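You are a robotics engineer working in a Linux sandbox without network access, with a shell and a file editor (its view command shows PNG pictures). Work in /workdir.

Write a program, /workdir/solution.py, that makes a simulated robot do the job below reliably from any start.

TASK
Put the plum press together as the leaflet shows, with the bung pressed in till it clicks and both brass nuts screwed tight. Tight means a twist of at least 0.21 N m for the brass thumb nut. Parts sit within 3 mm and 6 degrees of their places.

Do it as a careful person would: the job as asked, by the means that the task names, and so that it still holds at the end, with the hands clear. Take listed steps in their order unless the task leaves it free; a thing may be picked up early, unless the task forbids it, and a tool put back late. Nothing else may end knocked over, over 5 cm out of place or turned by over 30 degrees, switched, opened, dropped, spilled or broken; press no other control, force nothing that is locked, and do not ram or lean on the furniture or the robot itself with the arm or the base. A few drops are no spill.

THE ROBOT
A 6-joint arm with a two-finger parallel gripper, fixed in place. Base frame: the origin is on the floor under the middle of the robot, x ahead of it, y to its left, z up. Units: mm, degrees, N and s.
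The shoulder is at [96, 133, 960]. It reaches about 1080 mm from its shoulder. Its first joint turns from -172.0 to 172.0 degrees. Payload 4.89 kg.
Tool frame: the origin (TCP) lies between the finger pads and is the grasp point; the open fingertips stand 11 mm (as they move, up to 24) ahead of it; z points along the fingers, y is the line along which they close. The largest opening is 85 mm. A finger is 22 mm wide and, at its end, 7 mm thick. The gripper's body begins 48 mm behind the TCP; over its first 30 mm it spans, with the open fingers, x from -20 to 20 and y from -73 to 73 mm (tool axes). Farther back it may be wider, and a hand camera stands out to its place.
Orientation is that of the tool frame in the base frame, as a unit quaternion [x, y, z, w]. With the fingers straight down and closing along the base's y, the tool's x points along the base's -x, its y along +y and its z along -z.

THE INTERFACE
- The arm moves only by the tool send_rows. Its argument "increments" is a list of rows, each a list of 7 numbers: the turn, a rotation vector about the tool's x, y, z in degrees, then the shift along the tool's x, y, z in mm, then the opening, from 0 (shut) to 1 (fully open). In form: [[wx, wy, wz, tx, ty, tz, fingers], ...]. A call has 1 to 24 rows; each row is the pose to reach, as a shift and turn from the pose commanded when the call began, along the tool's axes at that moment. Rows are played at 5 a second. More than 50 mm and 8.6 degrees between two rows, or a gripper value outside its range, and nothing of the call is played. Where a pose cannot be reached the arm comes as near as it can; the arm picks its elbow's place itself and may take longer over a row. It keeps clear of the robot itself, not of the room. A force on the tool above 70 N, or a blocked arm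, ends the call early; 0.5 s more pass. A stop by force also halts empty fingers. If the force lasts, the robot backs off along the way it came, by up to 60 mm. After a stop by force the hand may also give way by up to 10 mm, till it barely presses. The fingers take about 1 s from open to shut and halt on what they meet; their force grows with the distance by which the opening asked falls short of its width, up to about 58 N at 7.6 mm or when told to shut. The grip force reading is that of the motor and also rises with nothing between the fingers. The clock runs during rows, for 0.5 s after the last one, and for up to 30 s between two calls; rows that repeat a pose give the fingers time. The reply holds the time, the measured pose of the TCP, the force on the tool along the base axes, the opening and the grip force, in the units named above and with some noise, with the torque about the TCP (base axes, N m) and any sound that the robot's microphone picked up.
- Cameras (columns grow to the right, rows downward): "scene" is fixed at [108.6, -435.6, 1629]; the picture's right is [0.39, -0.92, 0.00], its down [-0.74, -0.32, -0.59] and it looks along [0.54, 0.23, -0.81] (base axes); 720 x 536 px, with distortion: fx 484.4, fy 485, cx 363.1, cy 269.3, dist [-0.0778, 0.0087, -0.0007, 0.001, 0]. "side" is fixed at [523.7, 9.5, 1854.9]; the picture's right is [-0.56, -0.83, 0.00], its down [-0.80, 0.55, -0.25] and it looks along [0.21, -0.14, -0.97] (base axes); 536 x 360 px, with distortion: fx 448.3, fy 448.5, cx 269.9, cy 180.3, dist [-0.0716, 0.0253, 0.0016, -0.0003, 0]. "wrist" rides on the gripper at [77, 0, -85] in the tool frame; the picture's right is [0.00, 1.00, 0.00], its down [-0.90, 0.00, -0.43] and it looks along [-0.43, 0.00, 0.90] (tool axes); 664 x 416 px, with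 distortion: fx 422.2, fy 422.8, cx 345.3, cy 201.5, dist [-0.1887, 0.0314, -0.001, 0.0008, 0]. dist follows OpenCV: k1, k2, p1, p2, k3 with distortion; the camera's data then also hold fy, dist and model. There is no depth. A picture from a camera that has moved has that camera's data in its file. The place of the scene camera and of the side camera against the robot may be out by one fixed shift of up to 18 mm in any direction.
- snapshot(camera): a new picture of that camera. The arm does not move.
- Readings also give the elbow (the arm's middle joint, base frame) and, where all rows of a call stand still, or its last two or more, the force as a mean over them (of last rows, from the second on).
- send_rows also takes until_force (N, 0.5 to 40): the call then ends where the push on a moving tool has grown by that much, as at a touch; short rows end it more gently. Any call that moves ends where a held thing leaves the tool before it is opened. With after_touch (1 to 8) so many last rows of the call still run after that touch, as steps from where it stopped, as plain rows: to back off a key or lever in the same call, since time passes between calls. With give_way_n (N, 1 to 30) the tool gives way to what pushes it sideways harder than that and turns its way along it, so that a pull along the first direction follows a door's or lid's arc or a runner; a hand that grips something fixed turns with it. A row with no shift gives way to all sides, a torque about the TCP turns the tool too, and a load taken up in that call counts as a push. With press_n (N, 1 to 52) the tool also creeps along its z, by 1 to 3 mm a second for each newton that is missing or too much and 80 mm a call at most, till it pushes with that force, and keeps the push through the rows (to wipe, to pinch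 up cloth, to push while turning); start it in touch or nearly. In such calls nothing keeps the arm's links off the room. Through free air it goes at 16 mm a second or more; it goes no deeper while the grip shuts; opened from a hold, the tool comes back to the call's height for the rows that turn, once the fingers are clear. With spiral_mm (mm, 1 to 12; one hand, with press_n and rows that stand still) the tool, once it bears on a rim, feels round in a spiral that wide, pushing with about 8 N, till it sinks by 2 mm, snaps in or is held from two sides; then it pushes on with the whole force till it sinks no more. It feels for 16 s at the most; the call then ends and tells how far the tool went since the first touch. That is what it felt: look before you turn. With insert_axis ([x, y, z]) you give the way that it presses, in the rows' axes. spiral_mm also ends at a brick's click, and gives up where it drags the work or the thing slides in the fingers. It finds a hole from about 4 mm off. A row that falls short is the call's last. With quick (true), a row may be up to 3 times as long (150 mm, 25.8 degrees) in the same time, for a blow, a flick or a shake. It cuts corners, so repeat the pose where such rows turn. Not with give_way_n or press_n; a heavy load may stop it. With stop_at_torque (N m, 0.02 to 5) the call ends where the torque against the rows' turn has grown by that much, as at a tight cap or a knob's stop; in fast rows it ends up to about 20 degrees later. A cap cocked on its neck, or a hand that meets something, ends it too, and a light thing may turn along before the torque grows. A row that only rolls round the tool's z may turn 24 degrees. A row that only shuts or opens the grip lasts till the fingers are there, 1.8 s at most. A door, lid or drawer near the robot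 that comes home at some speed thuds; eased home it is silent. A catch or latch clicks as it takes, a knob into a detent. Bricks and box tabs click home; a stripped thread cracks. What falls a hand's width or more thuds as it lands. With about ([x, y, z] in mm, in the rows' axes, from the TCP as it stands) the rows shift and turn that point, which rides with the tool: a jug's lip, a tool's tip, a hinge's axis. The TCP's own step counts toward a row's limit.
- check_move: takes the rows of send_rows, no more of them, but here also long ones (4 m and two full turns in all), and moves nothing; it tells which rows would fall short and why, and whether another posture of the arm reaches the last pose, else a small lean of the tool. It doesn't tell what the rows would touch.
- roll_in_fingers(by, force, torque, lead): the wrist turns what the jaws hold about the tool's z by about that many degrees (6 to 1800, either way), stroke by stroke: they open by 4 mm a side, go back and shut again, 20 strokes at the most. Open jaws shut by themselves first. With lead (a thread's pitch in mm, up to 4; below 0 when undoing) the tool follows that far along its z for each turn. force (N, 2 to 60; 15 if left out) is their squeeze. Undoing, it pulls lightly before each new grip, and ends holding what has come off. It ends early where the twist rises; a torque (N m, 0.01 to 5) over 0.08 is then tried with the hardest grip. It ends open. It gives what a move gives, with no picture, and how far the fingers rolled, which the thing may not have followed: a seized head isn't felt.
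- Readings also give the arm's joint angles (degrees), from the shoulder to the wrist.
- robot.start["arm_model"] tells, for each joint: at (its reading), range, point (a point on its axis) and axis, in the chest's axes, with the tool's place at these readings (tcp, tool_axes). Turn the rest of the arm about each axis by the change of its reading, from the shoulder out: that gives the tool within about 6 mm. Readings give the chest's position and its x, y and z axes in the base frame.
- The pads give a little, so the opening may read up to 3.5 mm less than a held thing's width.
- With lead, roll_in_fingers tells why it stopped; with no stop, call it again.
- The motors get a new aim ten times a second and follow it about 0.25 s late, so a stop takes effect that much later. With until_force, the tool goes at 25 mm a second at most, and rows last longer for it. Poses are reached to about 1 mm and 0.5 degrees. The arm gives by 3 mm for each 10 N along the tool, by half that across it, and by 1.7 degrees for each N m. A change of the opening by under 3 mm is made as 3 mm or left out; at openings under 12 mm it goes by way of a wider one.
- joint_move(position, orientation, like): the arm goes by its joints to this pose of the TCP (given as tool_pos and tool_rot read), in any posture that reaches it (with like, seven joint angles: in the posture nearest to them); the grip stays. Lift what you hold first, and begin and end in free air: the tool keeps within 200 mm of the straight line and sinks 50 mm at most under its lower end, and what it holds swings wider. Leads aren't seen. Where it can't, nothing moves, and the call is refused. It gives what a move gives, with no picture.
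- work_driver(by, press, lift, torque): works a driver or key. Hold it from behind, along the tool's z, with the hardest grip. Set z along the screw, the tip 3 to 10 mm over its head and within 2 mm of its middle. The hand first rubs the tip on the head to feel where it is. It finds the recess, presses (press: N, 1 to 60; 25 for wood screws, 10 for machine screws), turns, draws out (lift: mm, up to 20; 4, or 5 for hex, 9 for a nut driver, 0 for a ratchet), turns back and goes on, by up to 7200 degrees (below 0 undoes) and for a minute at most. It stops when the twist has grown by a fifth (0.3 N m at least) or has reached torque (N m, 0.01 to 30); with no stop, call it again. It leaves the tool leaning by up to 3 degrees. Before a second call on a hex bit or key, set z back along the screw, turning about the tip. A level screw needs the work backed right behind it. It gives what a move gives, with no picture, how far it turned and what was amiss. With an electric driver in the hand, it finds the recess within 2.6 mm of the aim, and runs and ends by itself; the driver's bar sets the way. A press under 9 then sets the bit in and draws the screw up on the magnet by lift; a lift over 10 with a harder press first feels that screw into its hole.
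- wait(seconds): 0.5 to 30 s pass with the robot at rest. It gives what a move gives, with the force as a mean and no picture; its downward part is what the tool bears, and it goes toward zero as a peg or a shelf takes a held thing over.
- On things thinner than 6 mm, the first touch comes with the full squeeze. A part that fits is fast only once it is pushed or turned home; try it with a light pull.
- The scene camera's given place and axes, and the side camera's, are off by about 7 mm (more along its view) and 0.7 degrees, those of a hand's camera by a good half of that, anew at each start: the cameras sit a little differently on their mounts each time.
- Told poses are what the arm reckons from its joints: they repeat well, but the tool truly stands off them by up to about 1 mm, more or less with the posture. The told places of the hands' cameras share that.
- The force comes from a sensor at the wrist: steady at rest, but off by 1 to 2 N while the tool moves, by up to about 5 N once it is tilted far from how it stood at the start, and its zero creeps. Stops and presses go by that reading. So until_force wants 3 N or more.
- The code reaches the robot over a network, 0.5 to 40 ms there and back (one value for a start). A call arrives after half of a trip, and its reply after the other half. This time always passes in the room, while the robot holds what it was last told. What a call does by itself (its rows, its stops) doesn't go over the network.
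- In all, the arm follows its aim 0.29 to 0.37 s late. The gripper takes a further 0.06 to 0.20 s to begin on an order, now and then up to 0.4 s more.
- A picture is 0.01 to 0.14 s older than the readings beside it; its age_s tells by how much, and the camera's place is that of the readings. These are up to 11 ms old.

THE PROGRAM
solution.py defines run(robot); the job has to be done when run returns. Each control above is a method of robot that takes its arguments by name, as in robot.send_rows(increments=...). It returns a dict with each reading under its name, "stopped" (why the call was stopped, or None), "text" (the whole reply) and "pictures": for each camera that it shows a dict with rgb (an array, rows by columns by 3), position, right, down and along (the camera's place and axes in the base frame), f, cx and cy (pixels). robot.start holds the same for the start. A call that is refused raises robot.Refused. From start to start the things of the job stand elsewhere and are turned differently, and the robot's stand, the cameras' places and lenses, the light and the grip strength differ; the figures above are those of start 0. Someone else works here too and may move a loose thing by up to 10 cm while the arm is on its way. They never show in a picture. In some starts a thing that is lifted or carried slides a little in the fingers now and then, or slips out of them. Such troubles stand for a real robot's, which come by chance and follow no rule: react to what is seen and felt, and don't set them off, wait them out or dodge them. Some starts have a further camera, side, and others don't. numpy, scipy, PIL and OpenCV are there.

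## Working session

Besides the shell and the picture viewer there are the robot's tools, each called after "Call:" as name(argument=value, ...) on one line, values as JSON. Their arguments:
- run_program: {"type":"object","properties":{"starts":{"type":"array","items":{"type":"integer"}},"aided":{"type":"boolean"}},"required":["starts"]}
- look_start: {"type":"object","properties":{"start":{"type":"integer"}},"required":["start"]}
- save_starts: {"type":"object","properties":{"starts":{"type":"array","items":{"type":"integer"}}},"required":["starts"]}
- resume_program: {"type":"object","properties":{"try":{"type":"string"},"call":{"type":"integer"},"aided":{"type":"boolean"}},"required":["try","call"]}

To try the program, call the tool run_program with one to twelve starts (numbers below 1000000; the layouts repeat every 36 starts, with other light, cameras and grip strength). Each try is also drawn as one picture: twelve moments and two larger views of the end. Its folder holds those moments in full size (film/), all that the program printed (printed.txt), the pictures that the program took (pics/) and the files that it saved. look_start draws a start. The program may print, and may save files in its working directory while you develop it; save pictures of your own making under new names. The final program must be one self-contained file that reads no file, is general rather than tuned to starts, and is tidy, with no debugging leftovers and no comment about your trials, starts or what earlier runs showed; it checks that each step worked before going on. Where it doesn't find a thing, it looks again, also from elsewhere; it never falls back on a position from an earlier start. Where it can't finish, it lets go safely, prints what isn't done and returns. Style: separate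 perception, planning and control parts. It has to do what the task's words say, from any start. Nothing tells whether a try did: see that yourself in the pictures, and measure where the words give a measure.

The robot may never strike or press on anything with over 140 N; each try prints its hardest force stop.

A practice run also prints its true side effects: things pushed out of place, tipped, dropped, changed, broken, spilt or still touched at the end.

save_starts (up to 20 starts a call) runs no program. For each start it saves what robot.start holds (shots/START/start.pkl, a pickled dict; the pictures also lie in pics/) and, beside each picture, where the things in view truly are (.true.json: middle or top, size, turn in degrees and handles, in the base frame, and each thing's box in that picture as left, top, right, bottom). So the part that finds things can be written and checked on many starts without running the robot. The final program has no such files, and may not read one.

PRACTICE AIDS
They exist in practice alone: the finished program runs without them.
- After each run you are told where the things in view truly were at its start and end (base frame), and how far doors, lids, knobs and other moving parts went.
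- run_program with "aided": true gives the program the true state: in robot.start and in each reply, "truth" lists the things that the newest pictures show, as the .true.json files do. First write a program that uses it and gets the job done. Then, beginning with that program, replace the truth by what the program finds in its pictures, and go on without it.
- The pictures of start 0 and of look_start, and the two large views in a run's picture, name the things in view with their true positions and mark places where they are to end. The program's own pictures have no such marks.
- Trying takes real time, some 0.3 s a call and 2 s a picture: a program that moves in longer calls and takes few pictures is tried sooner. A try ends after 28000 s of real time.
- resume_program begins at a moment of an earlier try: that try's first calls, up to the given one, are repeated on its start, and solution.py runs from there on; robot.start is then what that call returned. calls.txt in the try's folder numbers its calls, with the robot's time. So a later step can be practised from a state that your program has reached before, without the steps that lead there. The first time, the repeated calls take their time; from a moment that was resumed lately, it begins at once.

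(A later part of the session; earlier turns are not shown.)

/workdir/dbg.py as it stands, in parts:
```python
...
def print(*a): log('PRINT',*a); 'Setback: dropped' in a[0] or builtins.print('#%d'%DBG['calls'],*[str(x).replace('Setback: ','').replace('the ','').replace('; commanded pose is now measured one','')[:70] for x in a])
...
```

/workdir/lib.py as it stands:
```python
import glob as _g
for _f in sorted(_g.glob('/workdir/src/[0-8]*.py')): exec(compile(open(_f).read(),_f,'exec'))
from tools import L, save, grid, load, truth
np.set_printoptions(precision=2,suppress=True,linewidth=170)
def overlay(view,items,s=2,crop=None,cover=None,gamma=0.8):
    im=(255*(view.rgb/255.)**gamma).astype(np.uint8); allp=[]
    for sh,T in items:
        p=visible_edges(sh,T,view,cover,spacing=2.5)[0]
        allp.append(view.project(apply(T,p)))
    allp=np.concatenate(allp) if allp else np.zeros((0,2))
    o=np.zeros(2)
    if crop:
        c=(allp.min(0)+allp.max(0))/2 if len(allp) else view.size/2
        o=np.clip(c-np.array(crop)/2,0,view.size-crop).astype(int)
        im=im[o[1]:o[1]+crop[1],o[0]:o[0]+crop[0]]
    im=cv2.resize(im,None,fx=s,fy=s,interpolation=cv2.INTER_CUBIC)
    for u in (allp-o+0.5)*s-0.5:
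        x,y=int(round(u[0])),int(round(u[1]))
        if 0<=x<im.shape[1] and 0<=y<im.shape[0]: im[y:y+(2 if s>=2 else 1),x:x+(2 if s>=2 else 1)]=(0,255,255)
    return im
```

Call:
run_program(starts=[783692,149249,307849,115804,145153,273400,679064,563456,436197,165110])

```text
start 783692: the program ran to its end; ended at 1015 s after 516 calls; force stops 1, the hardest at 70 N; side effects: none; picture: runs/035_start783692/film.png
truly, at the start (base frame, mm): plum press pan middle [666.0, -155.0, 823.0], turned -120.0 degrees; press stave middle [785.0, 78.0, 786.0], turned -135.0 degrees; press stave middle [746.0, 39.0, 786.0], turned -135.0 degrees; press stave middle [820.0, 42.0, 786.0], turned -135.0 degrees; press stave middle [781.0, 4.0, 786.0], turned -135.0 degrees; press stave middle [856.0, 7.0, 786.0], turned -135.0 degrees; press stave middle [817.0, -32.0, 786.0], turned -135.0 degrees; press stave middle [891.0, -28.0, 786.0], turned -135.0 degrees; press stave middle [852.0, -67.0, 786.0], turned -135.0 degrees; press stave middle [926.0, -64.0, 786.0], turned -135.0 degrees; press stave middle [887.0, -103.0, 786.0], turned -135.0 degrees; press hoop middle [1000.0, 52.0, 764.0], turned 104.0 degrees; press piston middle [940.0, 202.0, 791.0], turned 79.0 degrees; press yoke middle [509.0, -396.0, 812.0], turned -135.0 degrees; press handle middle [456.0, -343.0, 764.0], turned -135.0 degrees; brass thumb nut middle [453.0, -250.0, 764.0], turned -135.0 degrees
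truly, at the end (base frame, mm): plum press pan middle [666.0, -155.0, 823.0], turned -120.0 degrees; press stave middle [728.0, -159.0, 800.0], turned 96.0 degrees; press stave middle [691.0, -118.0, 800.0], turned 168.0 degrees; press stave middle [722.0, -187.0, 800.0], turned -120.0 degrees; press stave middle [716.0, -133.0, 800.0], turned 132.0 degrees; press stave middle [700.0, -207.0, 800.0], turned -156.0 degrees; press stave middle [662.0, -121.0, 800.0], turned -156.0 degrees; press stave middle [672.0, -210.0, 800.0], turned 168.0 degrees; press stave middle [641.0, -141.0, 800.0], turned -120.0 degrees; press stave middle [634.0, -170.0, 800.0], turned 96.0 degrees; press stave middle [647.0, -196.0, 800.0], turned 132.0 degrees; press hoop middle [681.0, -164.0, 837.0], turned 99.0 degrees; press piston middle [681.0, -164.0, 799.0], turned 13.0 degrees; press yoke middle [681.0, -164.0, 903.0], turned -120.0 degrees; press handle middle [681.0, -164.0, 947.0], turned 60.0 degrees; brass thumb nut middle [637.0, -242.0, 899.0], turned 178.0 degrees

start 149249: the program ran to its end; ended at 1024 s after 535 calls; force stops 0; side effects: none; picture: runs/035_start149249/film.png
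truly, at the start (base frame, mm): plum press pan middle [581.0, -298.0, 823.0], turned -32.0 degrees; press stave middle [699.0, -62.0, 786.0], turned -133.0 degrees; press stave middle [661.0, -102.0, 786.0], turned -133.0 degrees; press stave middle [735.0, -96.0, 786.0], turned -133.0 degrees; press stave middle [698.0, -136.0, 786.0], turned -133.0 degrees; press stave middle [772.0, -130.0, 786.0], turned -133.0 degrees; press stave middle [734.0, -170.0, 786.0], turned -133.0 degrees; press stave middle [808.0, -164.0, 786.0], turned -133.0 degrees; press stave middle [771.0, -204.0, 786.0], turned -133.0 degrees; press stave middle [845.0, -198.0, 786.0], turned -133.0 degrees; press stave middle [807.0, -239.0, 786.0], turned -133.0 degrees; press hoop middle [945.0, -42.0, 763.0], turned -158.0 degrees; press piston middle [740.0, 2.0, 797.0], turned -6.0 degrees; press yoke middle [439.0, -537.0, 812.0], turned -135.0 degrees; press handle middle [386.0, -484.0, 764.0], turned -135.0 degrees; brass thumb nut middle [385.0, -314.0, 748.0], turned 133.0 degrees
truly, at the end (base frame, mm): plum press pan middle [581.0, -298.0, 823.0], turned -31.0 degrees; press stave middle [633.0, -264.0, 800.0], turned 113.0 degrees; press stave middle [615.0, -242.0, 800.0], turned 148.0 degrees; press stave middle [636.0, -294.0, 800.0], turned 77.0 degrees; press stave middle [586.0, -236.0, 800.0], turned -176.0 degrees; press stave middle [560.0, -246.0, 800.0], turned -140.0 degrees; press stave middle [621.0, -318.0, 800.0], turned -139.0 degrees; press stave middle [566.0, -323.0, 800.0], turned 149.0 degrees; press stave middle [594.0, -329.0, 800.0], turned -175.0 degrees; press stave middle [547.0, -300.0, 800.0], turned 112.0 degrees; press stave middle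 [545.0, -271.0, 800.0], turned -103.0 degrees; press hoop middle [591.0, -283.0, 837.0], turned 154.0 degrees; press piston middle [590.0, -282.0, 799.0], turned -52.0 degrees; press yoke middle [590.0, -282.0, 903.0], turned -32.0 degrees; press handle middle [590.0, -282.0, 947.0], turned -32.0 degrees; brass thumb nut middle [514.0, -236.0, 899.0], turned 128.0 degrees
Setback: the stave has slid in the fingers, or the pan has moved.
Setback: the stave has slid in the fingers, or the pan has moved.
Setback: the stave has slid in the fingers, or the pan has moved.
Setback: the stave has slid in the fingers, or the pan has moved.

start 307849: the program ran to its end; ended at 1063 s after 553 calls; force stops 1, the hardest at 70 N; side effects: none; picture: runs/035_start307849/film.png
truly, at the start (base frame, mm): plum press pan middle [613.0, -219.0, 823.0], turned -138.0 degrees; press stave middle [750.0, -28.0, 786.0], turned -135.0 degrees; press stave middle [711.0, -67.0, 786.0], turned -135.0 degrees; press stave middle [785.0, -63.0, 786.0], turned -135.0 degrees; press stave middle [746.0, -102.0, 786.0], turned -135.0 degrees; press stave middle [820.0, -99.0, 786.0], turned -135.0 degrees; press stave middle [781.0, -138.0, 786.0], turned -135.0 degrees; press stave middle [856.0, -134.0, 786.0], turned -135.0 degrees; press stave middle [817.0, -173.0, 786.0], turned -135.0 degrees; press stave middle [891.0, -169.0, 786.0], turned -135.0 degrees; press stave middle [852.0, -208.0, 786.0], turned -135.0 degrees; press hoop middle [962.0, -55.0, 764.0], turned 138.0 degrees; press piston middle [832.0, 89.0, 797.0], turned -48.0 degrees; press yoke middle [474.0, -502.0, 812.0], turned -135.0 degrees; press handle middle [497.0, -398.0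, 764.0], turned -131.0 degrees; brass thumb nut middle [349.0, -342.0, 748.0], turned 151.0 degrees
truly, at the end (base frame, mm): plum press pan middle [613.0, -219.0, 823.0], turned -138.0 degrees; press stave middle [668.0, -214.0, 800.0], turned 113.0 degrees; press stave middle [648.0, -192.0, 800.0], turned 149.0 degrees; press stave middle [670.0, -242.0, 800.0], turned 77.0 degrees; press stave middle [619.0, -185.0, 800.0], turned -174.0 degrees; press stave middle [630.0, -279.0, 800.0], turned -175.0 degrees; press stave middle [656.0, -268.0, 800.0], turned -137.0 degrees; press stave middle [601.0, -273.0, 800.0], turned 150.0 degrees; press stave middle [593.0, -198.0, 800.0], turned -138.0 degrees; press stave middle [581.0, -251.0, 800.0], turned 115.0 degrees; press stave middle [579.0, -223.0, 800.0], turned 77.0 degrees; press hoop middle [625.0, -232.0, 837.0], turned 175.0 degrees; press piston middle [625.0, -233.0, 799.0], turned -75.0 degrees; press yoke middle [625.0, -232.0, 903.0], turned -138.0 degrees; press handle middle [625.0, -232.0, 947.0], turned -138.0 degrees; brass thumb nut middle [557.0, -292.0, 899.0], turned 134.0 degrees

start 115804: the program ran to its end; ended at 979 s after 502 calls; force stops 1, the hardest at 70 N; side effects: none; picture: runs/035_start115804/film.png
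truly, at the start (base frame, mm): plum press pan middle [738.0, -138.0, 823.0], turned -133.0 degrees; press stave middle [845.0, 88.0, 786.0], turned -137.0 degrees; press stave middle [805.0, 51.0, 786.0], turned -137.0 degrees; press stave middle [879.0, 52.0, 786.0], turned -137.0 degrees; press stave middle [838.0, 14.0, 786.0], turned -137.0 degrees; press stave middle [913.0, 15.0, 786.0], turned -137.0 degrees; press stave middle [872.0, -22.0, 786.0], turned -137.0 degrees; press stave middle [947.0, -22.0, 786.0], turned -137.0 degrees; press stave middle [906.0, -59.0, 786.0], turned -137.0 degrees; press stave middle [981.0, -59.0, 786.0], turned -137.0 degrees; press stave middle [940.0, -96.0, 786.0], turned -137.0 degrees; press hoop middle [1063.0, 97.0, 764.0], turned -12.0 degrees; press piston middle [973.0, 202.0, 797.0], turned -45.0 degrees; press yoke middle [580.0, -396.0, 812.0], turned -135.0 degrees; press handle middle [605.0, -293.0, 764.0], turned -137.0 degrees; brass thumb nut middle [573.0, -230.0, 764.0], turned 90.0 degrees
truly, at the end (base frame, mm): plum press pan middle [739.0, -137.0, 823.0], turned -132.0 degrees; press stave middle [798.0, -155.0, 800.0], turned 84.0 degrees; press stave middle [771.0, -107.0, 800.0], turned 155.0 degrees; press stave middle [786.0, -181.0, 800.0], turned -132.0 degrees; press stave middle [793.0, -127.0, 800.0], turned 119.0 degrees; press stave middle [733.0, -192.0, 800.0], turned 154.0 degrees; press stave middle [743.0, -104.0, 800.0], turned -169.0 degrees; press stave middle [705.0, -144.0, 800.0], turned 83.0 degrees; press stave middle [761.0, -195.0, 800.0], turned -169.0 degrees; press stave middle [711.0, -173.0, 800.0], turned 120.0 degrees; press stave middle [717.0, -118.0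, 800.0], turned -132.0 degrees; press hoop middle [751.0, -149.0, 837.0], turned -67.0 degrees; press piston middle [752.0, -149.0, 799.0], turned -73.0 degrees; press yoke middle [752.0, -149.0, 903.0], turned -132.0 degrees; press handle middle [752.0, -149.0, 947.0], turned -133.0 degrees; brass thumb nut middle [813.0, -83.0, 899.0], turned 82.0 degrees

start 145153: the program ran to its end; ended at 1089 s after 562 calls; force stops 0; side effects: none; picture: runs/035_start145153/film.png
truly, at the start (base frame, mm): plum press pan middle [754.0, -306.0, 823.0], turned 147.0 degrees; press stave middle [856.0, -63.0, 786.0], turned -135.0 degrees; press stave middle [817.0, -102.0, 786.0], turned -135.0 degrees; press stave middle [891.0, -99.0, 786.0], turned -135.0 degrees; press stave middle [852.0, -138.0, 786.0], turned -135.0 degrees; press stave middle [926.0, -134.0, 786.0], turned -135.0 degrees; press stave middle [887.0, -173.0, 786.0], turned -135.0 degrees; press stave middle [962.0, -169.0, 786.0], turned -135.0 degrees; press stave middle [923.0, -208.0, 786.0], turned -135.0 degrees; press stave middle [997.0, -205.0, 786.0], turned -135.0 degrees; press stave middle [958.0, -244.0, 786.0], turned -135.0 degrees; press hoop middle [1078.0, -51.0, 764.0], turned 169.0 degrees; press piston middle [978.0, 90.0, 792.0], turned 77.0 degrees; press yoke middle [580.0, -537.0, 812.0], turned -135.0 degrees; press handle middle [527.0, -484.0, 764.0], turned -135.0 degrees; brass thumb nut middle [564.0, -335.0, 752.0], turned -28.0 degrees
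truly, at the end (base frame, mm): plum press pan middle [754.0, -305.0, 823.0], turned 147.0 degrees; press stave middle [742.0, -274.0, 800.0], turned -177.0 degrees; press stave middle [770.0, -281.0, 800.0], turned 147.0 degrees; press stave middle [789.0, -333.0, 800.0], turned 75.0 degrees; press stave middle [788.0, -303.0, 800.0], turned 111.0 degrees; press stave middle [774.0, -357.0, 800.0], turned -141.0 degrees; press stave middle [714.0, -284.0, 800.0], turned -141.0 degrees; press stave middle [747.0, -368.0, 800.0], turned -177.0 degrees; press stave middle [699.0, -308.0, 800.0], turned -105.0 degrees; press stave middle [700.0, -338.0, 800.0], turned -69.0 degrees; press stave middle [718.0, -360.0, 800.0], turned 148.0 degrees; press hoop middle [745.0, -320.0, 837.0], turned 134.0 degrees; press piston middle [745.0, -320.0, 799.0], turned -11.0 degrees; press yoke middle [745.0, -321.0, 903.0], turned -33.0 degrees; press handle middle [745.0, -321.0, 947.0], turned -33.0 degrees; brass thumb nut middle [820.0, -370.0, 899.0], turned -45.0 degrees

start 273400: the program ran to its end; ended at 1024 s after 523 calls; force stops 0; side effects: none; picture: runs/035_start273400/film.png
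truly, at the start (base frame, mm): plum press pan middle [660.0, -354.0, 823.0], turned -124.0 degrees; press stave middle [795.0, -132.0, 786.0], turned -137.0 degrees; press stave middle [755.0, -169.0, 786.0], turned -137.0 degrees; press stave middle [829.0, -168.0, 786.0], turned -137.0 degrees; press stave middle [789.0, -206.0, 786.0], turned -137.0 degrees; press stave middle [863.0, -204.0, 786.0], turned -137.0 degrees; press stave middle [823.0, -242.0, 786.0], turned -137.0 degrees; press stave middle [897.0, -241.0, 786.0], turned -137.0 degrees; press stave middle [857.0, -278.0, 786.0], turned -137.0 degrees; press stave middle [932.0, -277.0, 786.0], turned -137.0 degrees; press stave middle [892.0, -315.0, 786.0], turned -137.0 degrees; press hoop middle [1057.0, -185.0, 760.0], turned -101.0 degrees; press piston middle [850.0, -45.0, 797.0], turned 170.0 degrees; press yoke middle [528.0, -595.0, 812.0], turned -133.0 degrees; press handle middle [473.0, -544.0, 764.0], turned -133.0 degrees; brass thumb nut middle [449.0, -500.0, 764.0], turned -127.0 degrees
truly, at the end (base frame, mm): plum press pan middle [660.0, -354.0, 823.0], turned -124.0 degrees; press stave middle [712.0, -335.0, 800.0], turned 128.0 degrees; press stave middle [688.0, -319.0, 800.0], turned 164.0 degrees; press stave middle [714.0, -390.0, 800.0], turned 56.0 degrees; press stave middle [721.0, -363.0, 800.0], turned 92.0 degrees; press stave middle [691.0, -408.0, 800.0], turned -160.0 degrees; press stave middle [636.0, -338.0, 800.0], turned 56.0 degrees; press stave middle [628.0, -365.0, 800.0], turned 92.0 degrees; press stave middle [662.0, -409.0, 800.0], turned 164.0 degrees; press stave middle [638.0, -393.0, 800.0], turned 128.0 degrees; press stave middle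 [659.0, -320.0, 800.0], turned 20.0 degrees; press hoop middle [675.0, -364.0, 837.0], turned -116.0 degrees; press piston middle [675.0, -364.0, 799.0], turned 151.0 degrees; press yoke middle [675.0, -364.0, 903.0], turned -124.0 degrees; press handle middle [675.0, -364.0, 947.0], turned -124.0 degrees; brass thumb nut middle [725.0, -290.0, 899.0], turned -119.0 degrees
Setback: the arm was stopped: stopped in row 18: the held thing left the tool; the commanded pose is now the measured one.
Setback: the stave has slid in the fingers, or the pan has moved.

start 679064: the program ran to its end; ended at 1563 s after 744 calls; force stops 0; side effects: none; picture: runs/035_start679064/film.png
truly, at the start (base frame, mm): plum press pan middle [675.0, -303.0, 823.0], turned -146.0 degrees; press stave middle [811.0, -100.0, 786.0], turned -135.0 degrees; press stave middle [772.0, -139.0, 786.0], turned -135.0 degrees; press stave middle [846.0, -135.0, 786.0], turned -135.0 degrees; press stave middle [808.0, -174.0, 786.0], turned -135.0 degrees; press stave middle [882.0, -170.0, 786.0], turned -135.0 degrees; press stave middle [843.0, -209.0, 786.0], turned -135.0 degrees; press stave middle [918.0, -205.0, 786.0], turned -135.0 degrees; press stave middle [879.0, -245.0, 786.0], turned -135.0 degrees; press stave middle [953.0, -240.0, 786.0], turned -135.0 degrees; press stave middle [915.0, -280.0, 786.0], turned -135.0 degrees; press hoop middle [1046.0, -95.0, 764.0], turned 177.0 degrees; press piston middle [898.0, -3.0, 797.0], turned -162.0 degrees; press yoke middle [544.0, -573.0, 812.0], turned -135.0 degrees; press handle middle [535.0, -455.0, 764.0], turned -131.0 degrees; brass thumb nut middle [441.0, -505.0, 764.0], turned -160.0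 degrees
truly, at the end (base frame, mm): plum press pan middle [675.0, -303.0, 823.0], turned -146.0 degrees; press stave middle [730.0, -305.0, 800.0], turned 106.0 degrees; press stave middle [714.0, -281.0, 800.0], turned -38.0 degrees; press stave middle [728.0, -334.0, 800.0], turned 69.0 degrees; press stave middle [686.0, -271.0, 800.0], turned -2.0 degrees; press stave middle [711.0, -357.0, 800.0], turned 34.0 degrees; press stave middle [658.0, -279.0, 800.0], turned 34.0 degrees; press stave middle [640.0, -301.0, 800.0], turned -110.0 degrees; press stave middle [683.0, -365.0, 800.0], turned -2.0 degrees; press stave middle [639.0, -331.0, 800.0], turned 106.0 degrees; press stave middle [656.0, -355.0, 800.0], turned -38.0 degrees; press hoop middle [685.0, -319.0, 837.0], turned 138.0 degrees; press piston middle [685.0, -319.0, 799.0], turned 111.0 degrees; press yoke middle [685.0, -318.0, 903.0], turned -146.0 degrees; press handle middle [685.0, -318.0, 947.0], turned -146.0 degrees; brass thumb nut middle [759.0, -268.0, 899.0], turned -144.0 degrees
Setback: the arm was stopped: stopped in row 7: the held thing left the tool; the commanded pose is now the measured one.
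Setback: the stave has slid in the fingers, or the pan has moved.
Setback: the stave has slid in the fingers, or the pan has moved.
Setback: the stave is not where it was.
Setback: the stave is not where it was.
Setback: the stave is not where it was.
Setback: the stave is not where it was.
Setback: the stave is not where it was.
Setback: the stave is not where it was.
Setback: the stave is not where it was.
Setback: the stave is not where it was.
Setback: the stave is not where it was.
Setback: the hoop is not where it was.
Setback: the piston is not where it was.

start 563456: the program ran to its end; ended at 950 s after 497 calls; force stops 0; side effects: none; picture: runs/035_start563456/film.png
truly, at the start (base frame, mm): plum press pan middle [734.0, -336.0, 823.0], turned 44.0 degrees; press stave middle [797.0, -30.0, 786.0], turned -134.0 degrees; press stave middle [759.0, -70.0, 786.0], turned -134.0 degrees; press stave middle [834.0, -65.0, 786.0], turned -134.0 degrees; press stave middle [796.0, -104.0, 786.0], turned -134.0 degrees; press stave middle [870.0, -99.0, 786.0], turned -134.0 degrees; press stave middle [832.0, -139.0, 786.0], turned -134.0 degrees; press stave middle [906.0, -134.0, 786.0], turned -134.0 degrees; press stave middle [868.0, -174.0, 786.0], turned -134.0 degrees; press stave middle [942.0, -168.0, 786.0], turned -134.0 degrees; press stave middle [904.0, -208.0, 786.0], turned -134.0 degrees; press hoop middle [1017.0, -98.0, 764.0], turned 61.0 degrees; press piston middle [911.0, 73.0, 797.0], turned 88.0 degrees; press yoke middle [544.0, -502.0, 812.0], turned -135.0 degrees; press handle middle [484.0, -470.0, 764.0], turned -135.0 degrees; brass thumb nut middle [416.0, -343.0, 748.0], turned -170.0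 degrees
truly, at the end (base frame, mm): plum press pan middle [735.0, -336.0, 823.0], turned 43.0 degrees; press stave middle [716.0, -276.0, 800.0], turned -173.0 degrees; press stave middle [745.0, -281.0, 800.0], turned 151.0 degrees; press stave middle [769.0, -331.0, 800.0], turned 79.0 degrees; press stave middle [765.0, -302.0, 800.0], turned 115.0 degrees; press stave middle [754.0, -357.0, 800.0], turned -138.0 degrees; press stave middle [690.0, -289.0, 800.0], turned -137.0 degrees; press stave middle [700.0, -364.0, 800.0], turned 151.0 degrees; press stave middle [728.0, -369.0, 800.0], turned -173.0 degrees; press stave middle [680.0, -343.0, 800.0], turned 115.0 degrees; press stave middle [676.0, -314.0, 800.0], turned 79.0 degrees; press hoop middle [723.0, -323.0, 837.0], turned 3.0 degrees; press piston middle [723.0, -323.0, 799.0], turned 56.0 degrees; press yoke middle [723.0, -323.0, 903.0], turned -137.0 degrees; press handle middle [723.0, -323.0, 947.0], turned 43.0 degrees; brass thumb nut middle [657.0, -385.0, 899.0], turned -176.0 degrees

start 436197: the program ran to its end; ended at 984 s after 499 calls; force stops 0; side effects: none; picture: runs/035_start436197/film.png
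truly, at the start (base frame, mm): plum press pan middle [751.0, -204.0, 823.0], turned -31.0 degrees; press stave middle [797.0, 120.0, 786.0], turned -135.0 degrees; press stave middle [758.0, 82.0, 786.0], turned -135.0 degrees; press stave middle [833.0, 85.0, 786.0], turned -135.0 degrees; press stave middle [793.0, 46.0, 786.0], turned -135.0 degrees; press stave middle [868.0, 49.0, 786.0], turned -135.0 degrees; press stave middle [829.0, 11.0, 786.0], turned -135.0 degrees; press stave middle [903.0, 14.0, 786.0], turned -135.0 degrees; press stave middle [864.0, -25.0, 786.0], turned -135.0 degrees; press stave middle [938.0, -22.0, 786.0], turned -135.0 degrees; press stave middle [899.0, -61.0, 786.0], turned -135.0 degrees; press hoop middle [1044.0, 88.0, 762.0], turned -69.0 degrees; press piston middle [904.0, 139.0, 797.0], turned 126.0 degrees; press yoke middle [545.0, -360.0, 812.0], turned -135.0 degrees; press handle middle [492.0, -307.0, 764.0], turned -135.0 degrees; brass thumb nut middle [580.0, -127.0, 748.0], turned 122.0 degrees
truly, at the end (base frame, mm): plum press pan middle [751.0, -204.0, 823.0], turned -32.0 degrees; press stave middle [803.0, -170.0, 800.0], turned 114.0 degrees; press stave middle [757.0, -142.0, 800.0], turned -175.0 degrees; press stave middle [806.0, -199.0, 800.0], turned 78.0 degrees; press stave middle [785.0, -149.0, 800.0], turned 149.0 degrees; press stave middle [791.0, -225.0, 800.0], turned -139.0 degrees; press stave middle [730.0, -153.0, 800.0], turned -139.0 degrees; press stave middle [717.0, -207.0, 800.0], turned 113.0 degrees; press stave middle [714.0, -177.0, 800.0], turned 77.0 degrees; press stave middle [736.0, -228.0, 800.0], turned 149.0 degrees; press stave middle [764.0, -236.0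, 800.0], turned -175.0 degrees; press hoop middle [760.0, -189.0, 837.0], turned -139.0 degrees; press piston middle [760.0, -189.0, 799.0], turned 125.0 degrees; press yoke middle [760.0, -189.0, 903.0], turned -32.0 degrees; press handle middle [761.0, -189.0, 947.0], turned -32.0 degrees; brass thumb nut middle [684.0, -142.0, 899.0], turned 104.0 degrees

start 165110: the program ran to its end; ended at 1098 s after 563 calls; force stops 1, the hardest at 81 N; side effects: none; picture: runs/035_start165110/film.png
truly, at the start (base frame, mm): plum press pan middle [606.0, -229.0, 823.0], turned -139.0 degrees; press stave middle [752.0, -20.0, 786.0], turned -137.0 degrees; press stave middle [712.0, -57.0, 786.0], turned -137.0 degrees; press stave middle [786.0, -56.0, 786.0], turned -137.0 degrees; press stave middle [746.0, -94.0, 786.0], turned -137.0 degrees; press stave middle [820.0, -93.0, 786.0], turned -137.0 degrees; press stave middle [780.0, -130.0, 786.0], turned -137.0 degrees; press stave middle [855.0, -129.0, 786.0], turned -137.0 degrees; press stave middle [815.0, -167.0, 786.0], turned -137.0 degrees; press stave middle [889.0, -166.0, 786.0], turned -137.0 degrees; press stave middle [849.0, -203.0, 786.0], turned -137.0 degrees; press hoop middle [977.0, -76.0, 764.0], turned 144.0 degrees; press piston middle [838.0, 88.0, 797.0], turned -124.0 degrees; press yoke middle [474.0, -502.0, 812.0], turned -135.0 degrees; press handle middle [677.0, -372.0, 748.0], turned -127.0 degrees; brass thumb nut middle [404.0, -333.0, 764.0], turned -140.0 degrees
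truly, at the end (base frame, mm): plum press pan middle [606.0, -229.0, 823.0], turned -139.0 degrees; press stave middle [661.0, -225.0, 800.0], turned 113.0 degrees; press stave middle [642.0, -203.0, 800.0], turned 150.0 degrees; press stave middle [664.0, -253.0, 800.0], turned 78.0 degrees; press stave middle [614.0, -196.0, 800.0], turned -175.0 degrees; press stave middle [587.0, -208.0, 800.0], turned -138.0 degrees; press stave middle [649.0, -278.0, 800.0], turned -139.0 degrees; press stave middle [594.0, -283.0, 800.0], turned 150.0 degrees; press stave middle [622.0, -290.0, 800.0], turned -175.0 degrees; press stave middle [575.0, -262.0, 800.0], turned 114.0 degrees; press stave middle [572.0, -233.0, 800.0], turned 78.0 degrees; press hoop middle [618.0, -243.0, 837.0], turned -157.0 degrees; press piston middle [617.0, -243.0, 799.0], turned -144.0 degrees; press yoke middle [618.0, -242.0, 903.0], turned -139.0 degrees; press handle middle [618.0, -242.0, 947.0], turned 41.0 degrees; brass thumb nut middle [686.0, -184.0, 899.0], turned -117.0 degrees
Setback: the stave has slid in the fingers, or the pan has moved.
Setback: the stave has slid in the fingers, or the pan has moved.
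Setback: the piston is not where it was.
Setback: the yoke has slid in the fingers, or the pan has moved.
```

```bash
cd /workdir; ls runs/035_start783692 | head; head -30 runs/035_start783692/calls.txt | cut -c1-260; for d in runs/035_*; do echo $d; grep -n -i "click\|snap\|crack\|thud\|force stop\|above 70\|left the tool" $d/calls.txt | grep -v snapshot | cut -c1-220; done
```

```text
calls.txt
film
film.png
pics
printed.txt
solution.py
1 5.1 s send_rows
2 5.1 s snapshot
3 12.1 s send_rows
4 12.2 s snapshot
5 14.9 s send_rows
6 14.9 s snapshot
7 17.6 s send_rows
8 17.6 s snapshot
9 20.4 s send_rows
10 20.4 s snapshot
11 37.0 s send_rows
12 37.0 s snapshot
13 52.2 s send_rows
14 52.2 s snapshot
15 55.5 s send_rows
16 55.6 s snapshot
17 57.5 s send_rows
18 57.5 s snapshot
19 61.5 s send_rows
20 61.5 s snapshot
21 66.0 s send_rows
22 66.0 s snapshot
23 69.0 s send_rows
24 69.0 s snapshot
25 72.3 s send_rows
26 72.4 s snapshot
27 74.3 s send_rows
28 74.3 s snapshot
29 86.3 s send_rows
30 86.3 s snapshot
runs/035_start115804
runs/035_start145153
runs/035_start149249
runs/035_start165110
runs/035_start273400
runs/035_start307849
runs/035_start436197
runs/035_start563456
runs/035_start679064
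runs/035_start783692
```

View /workdir/runs/035_start679064/film.png

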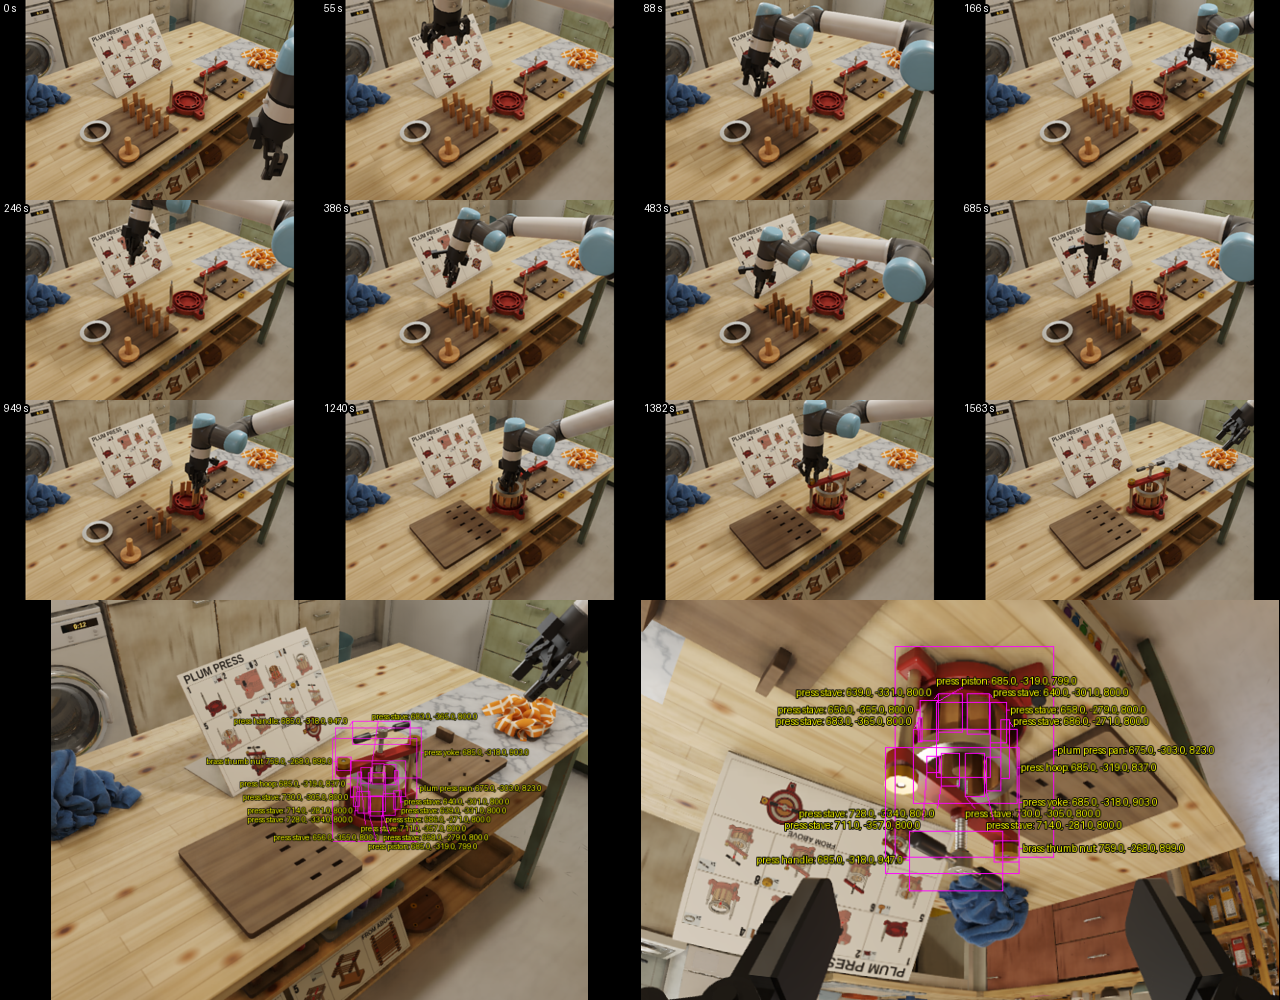

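View /workdir/runs/035_start165110/film.png

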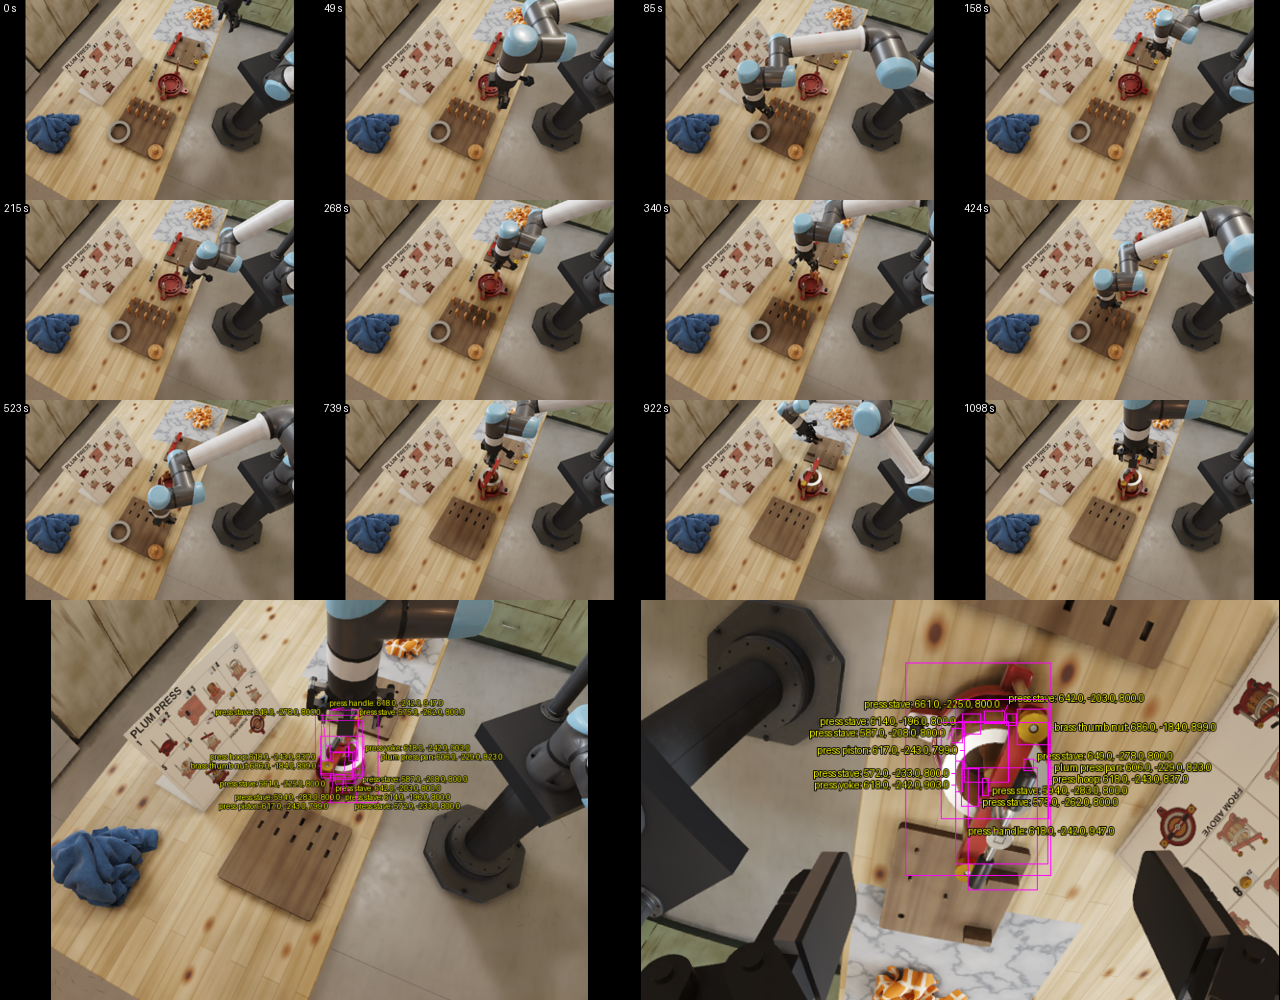

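```bash
cd /workdir; ls runs/035_start679064/film; awk '$2>160 && $2<400' runs/035_start679064/calls.txt | tr '\n' ';' | sed 's/ s / /g; s/send_rows/R/g; s/snapshot/S/g' | cut -c1-3000; echo; cat raw.py; ls runs/035_start679064/pics | head -5;  ls runs/035_start679064/pics | wc -l
```

```text
00_0s.png
01_55s.png
02_88s.png
03_166s.png
04_246s.png
05_386s.png
06_483s.png
07_685s.png
08_949s.png
09_1240s.png
10_1382s.png
11_1563s.png
53 160.3 R;54 160.3 S;55 165.9 R;56 165.9 S;57 169.2 R;58 169.2 S;59 172.1 R;60 172.1 S;61 183.8 R;62 183.8 S;63 186.6 R;64 186.6 S;65 189.5 R;66 189.5 S;67 193.1 R;68 196.8 R;69 196.8 S;70 197.6 R;71 200.2 R;72 201.7 R;73 203.9 R;74 207.2 R;75 207.2 S;76 208.2 R;77 209.8 R;78 209.8 S;79 210.9 R;80 212.4 R;81 214.0 R;82 215.6 R;83 216.6 R;84 217.6 R;85 219.0 R;86 219.8 R;87 221.1 R;88 222.1 R;89 224.9 R;90 226.5 R;91 228.1 R;92 229.3 R;93 230.2 R;94 230.2 S;95 232.3 R;96 236.9 R;97 236.9 S;98 237.7 R;99 240.5 R;100 241.9 R;101 244.2 R;102 246.1 R;103 248.2 R;104 249.4 R;105 249.4 S;106 252.7 R;107 252.7 S;108 255.9 R;109 255.9 S;110 287.3 R;111 287.4 S;112 291.2 R;113 291.2 S;114 295.3 R;115 295.3 S;116 300.4 R;117 304.5 R;118 307.6 R;119 309.2 R;120 311.3 R;121 312.3 R;122 313.1 R;123 313.9 R;124 316.0 R;125 317.2 R;126 317.2 S;127 320.7 R;128 320.7 S;129 325.6 R;130 325.6 S;131 335.6 R;132 338.2 R;133 341.2 R;134 342.2 R;135 344.3 R;136 347.4 R;137 347.4 S;138 351.6 R;139 351.7 S;140 354.7 R;141 354.7 S;142 366.4 R;143 369.0 R;144 372.3 R;145 373.9 R;146 376.0 R;147 377.2 R;148 378.0 R;149 380.2 R;150 381.4 R;151 381.4 S;152 385.7 R;153 385.7 S;154 391.0 R;155 391.0 S;

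"""python raw.py RUN START from to [step] [cols]: montage of a run's wrist pictures between two calls, with tool poses"""
import sys,glob,json
sys.path.insert(0,'/workdir')
from lib import *
def shots(run,start):
    d=f'/workdir/runs/{run:03d}_start{start}'
    calls=[l.split() for l in open(d+'/calls.txt')]; snaps=[(int(c[0]),float(c[1])) for c in calls if c[-1]=='snapshot']
    fs=sorted(glob.glob(d+'/pics/*_wrist.png'),key=lambda f:int(f.split('/')[-1].split('_')[0]))[1:]
    return {n:(t,f) for (n,t),f in zip(snaps,fs[-len(snaps):])}
def tool_of(f):
    p=json.load(open(f[:-3]+'json')); return pose(p['position'],np.column_stack([p['right'],p['down'],p['along']]))@inverse(CAMERA_MOUNT)
if __name__=='__main__':
    run,start,a,b=map(int,sys.argv[1:5]); cols=int(sys.argv[5]) if len(sys.argv)>5 else 4
    ims=[]
    for n,(t,f) in shots(run,start).items():
        if a<=n<=b:
            im=cv2.imread(f)[...,::-1].copy(); T=tool_of(f); im=cv2.resize(im,None,fx=2/cols,fy=2/cols,interpolation=cv2.INTER_AREA)
            cv2.putText(im,'%d %.0fs %s l%.0f'%(n,t,np.round(T[:3,3]).astype(int),angle_between(T[:3,2],-UP)),(3,14),0,0.45,(255,0,255),1); ims.append(im)
    save('/workdir/tmp/a.png',grid(ims,cols)); print(len(ims))
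000_scene.json
000_scene.png
000_side.json
000_side.png
000_wrist.json
382
```

```bash
cd /workdir; export OMP_NUM_THREADS=1 OPENBLAS_NUM_THREADS=1; python raw.py 35 679064 94 156 4; python - <<'E'
import cv2,numpy as np
d='/workdir/runs/035_start679064/film/'
ims=[cv2.imread(d+n) for n in ('03_166s.png','04_246s.png','05_386s.png','06_483s.png')]
print(ims[0].shape)
ims=[cv2.resize(i[180:470,130:560],None,fx=1.5,fy=1.5) for i in ims]
cv2.imwrite('/workdir/tmp/b.png',np.vstack([np.hstack(ims[:2]),np.hstack(ims[2:])]))
E
```

```text
17
(400, 640, 3)
```

View /workdir/tmp/a.png

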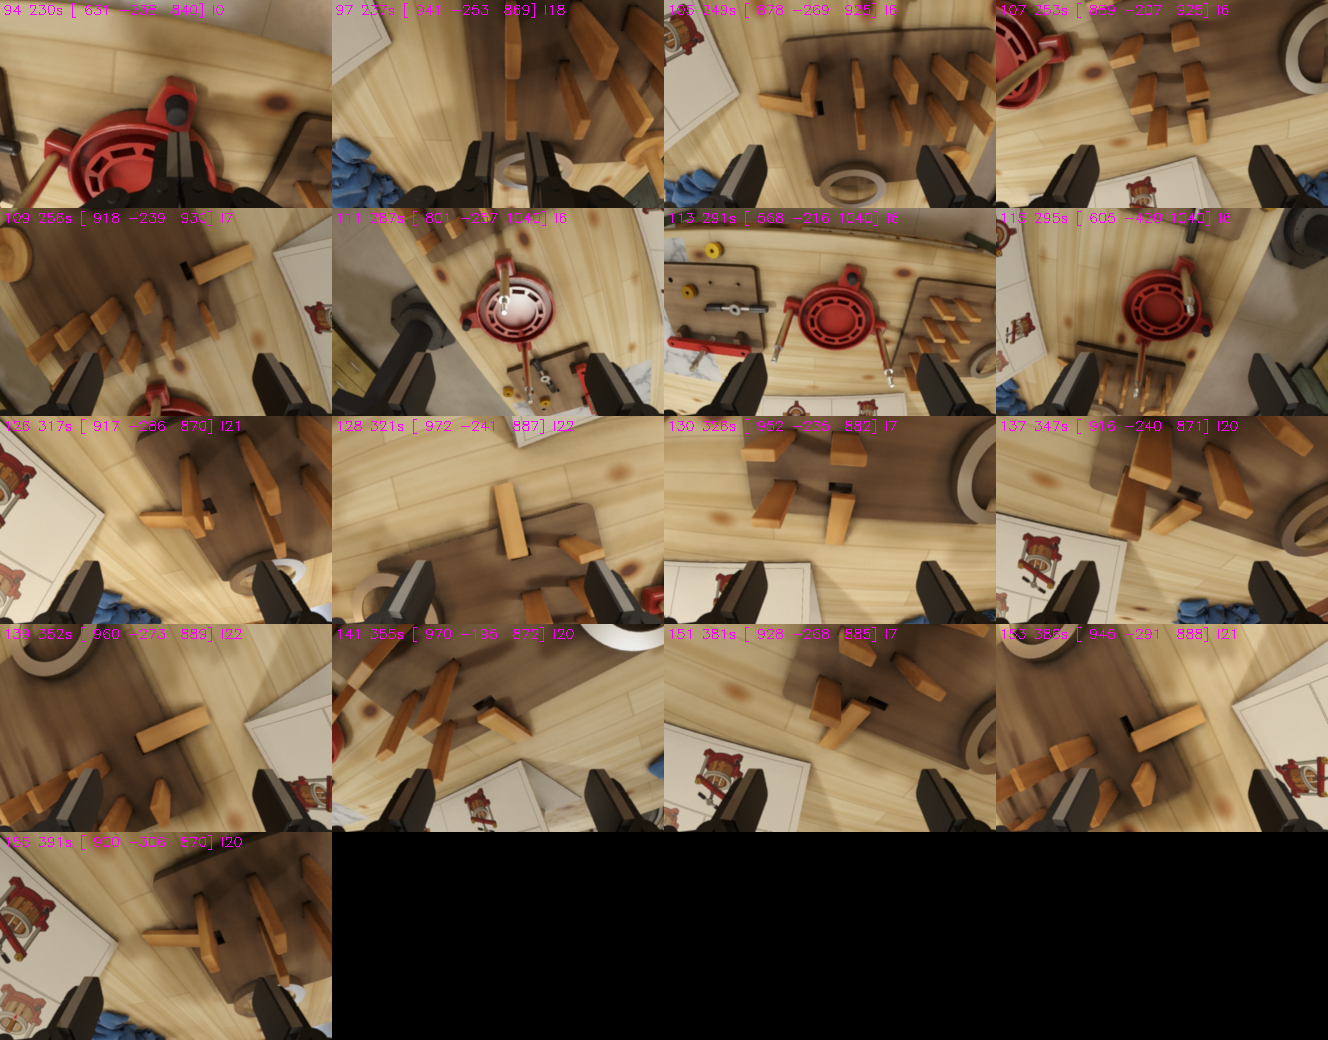

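View /workdir/tmp/b.png

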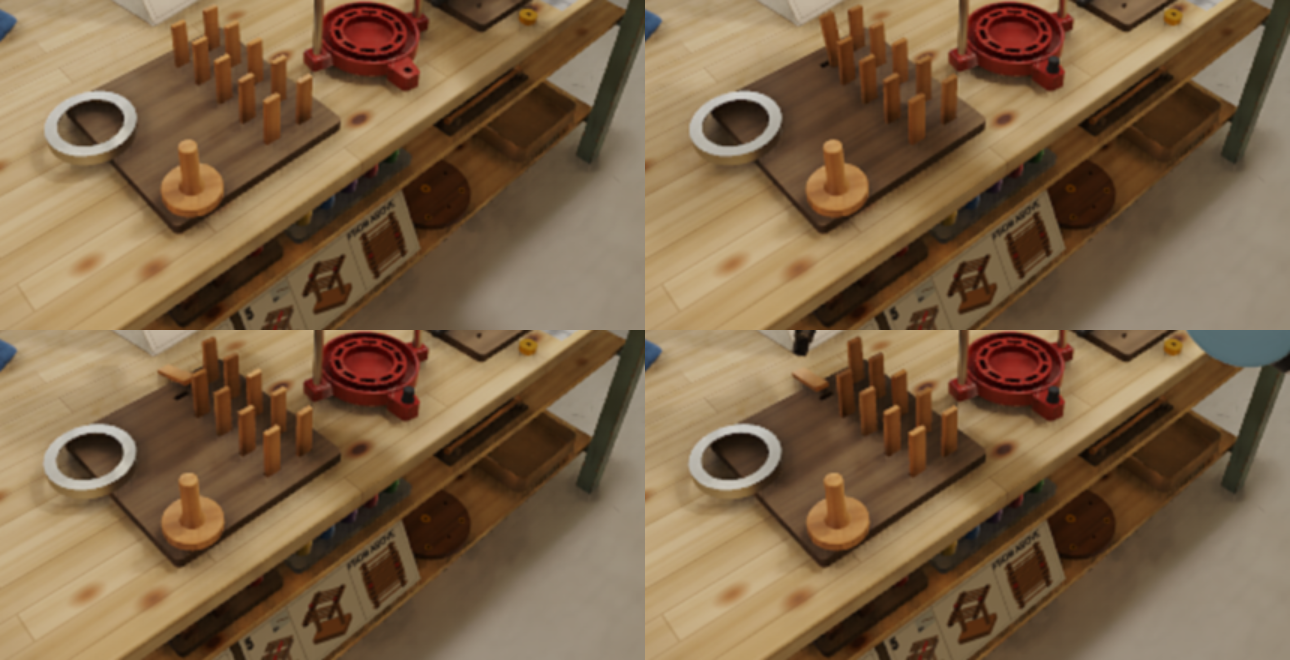

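```bash
cd /workdir; export OMP_NUM_THREADS=1 OPENBLAS_NUM_THREADS=1; awk '$2>390 && $2<720' runs/035_start679064/calls.txt | tr '\n' ';' | sed 's/ s / /g; s/send_rows/R/g; s/snapshot/S/g' | cut -c1-3000; python raw.py 35 679064 156 262 5; python - <<'E'
import cv2,numpy as np
d='/workdir/runs/035_start679064/film/'
ims=[cv2.imread(d+n) for n in ('00_0s.png','06_483s.png','07_685s.png','11_1563s.png')]
ims=[cv2.resize(i[130:400,130:560],None,fx=1.5,fy=1.5) for i in ims]
cv2.imwrite('/workdir/tmp/b.png',np.vstack([np.hstack(ims[:2]),np.hstack(ims[2:])]))
E
```

```text
154 391.0 R;155 391.0 S;156 401.2 R;157 404.0 R;158 407.3 R;159 408.9 R;160 411.0 R;161 412.0 R;162 412.8 R;163 414.8 R;164 416.9 R;165 416.9 S;166 419.4 R;167 419.4 S;168 423.3 R;169 423.3 S;170 433.4 R;171 438.9 R;172 442.4 R;173 445.6 R;174 447.2 R;175 449.3 R;176 450.3 R;177 451.1 R;178 453.4 R;179 454.4 R;180 454.4 S;181 458.2 R;182 458.3 S;183 462.1 R;184 462.1 S;185 475.7 R;186 481.2 R;187 483.2 R;188 486.3 R;189 487.9 R;190 489.9 R;191 490.9 R;192 491.7 R;193 493.6 R;194 494.8 R;195 494.8 S;196 498.8 R;197 498.8 S;198 501.7 R;199 501.7 S;200 514.8 R;201 518.2 R;202 521.2 R;203 522.4 R;204 524.5 R;205 526.5 R;206 526.5 S;207 528.8 R;208 528.8 S;209 531.9 R;210 531.9 S;211 543.9 R;212 548.7 R;213 551.7 R;214 552.7 R;215 554.8 R;216 557.5 R;217 557.5 S;218 559.8 R;219 559.8 S;220 563.3 R;221 563.3 S;222 574.5 R;223 580.0 R;224 583.6 R;225 586.9 R;226 588.5 R;227 590.5 R;228 591.5 R;229 592.4 R;230 593.2 R;231 595.2 R;232 596.5 R;233 596.5 S;234 600.7 R;235 600.7 S;236 602.6 R;237 602.6 S;238 614.1 R;239 617.7 R;240 617.7 S;241 618.6 R;242 621.2 R;243 622.4 R;244 624.6 R;245 630.2 R;246 632.2 R;247 632.2 S;248 639.0 R;249 642.2 R;250 642.3 S;251 649.0 R;252 652.2 R;253 652.2 S;254 653.3 R;255 654.7 R;256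 654.7 S;257 655.8 R;258 657.8 R;259 658.8 R;260 660.2 R;261 660.2 S;262 666.1 R;263 666.1 S;264 667.9 R;265 668.9 R;266 668.9 S;267 672.2 R;268 672.2 S;269 676.1 R;270 676.1 S;271 685.2 R;272 688.0 R;273 688.0 S;274 688.9 R;275 691.7 R;276 692.9 R;277 695.1 R;278 699.7 R;279 699.7 S;280 700.9 R;281 704.7 R;282 704.7 S;283 705.9 R;284 708.1 R;285 709.4 R;286 710.8 R;287 710.8 S;288 712.8 R;289 715.0 R;290 715.0 S;291 718.8 R;292 718.8 S;
24
```

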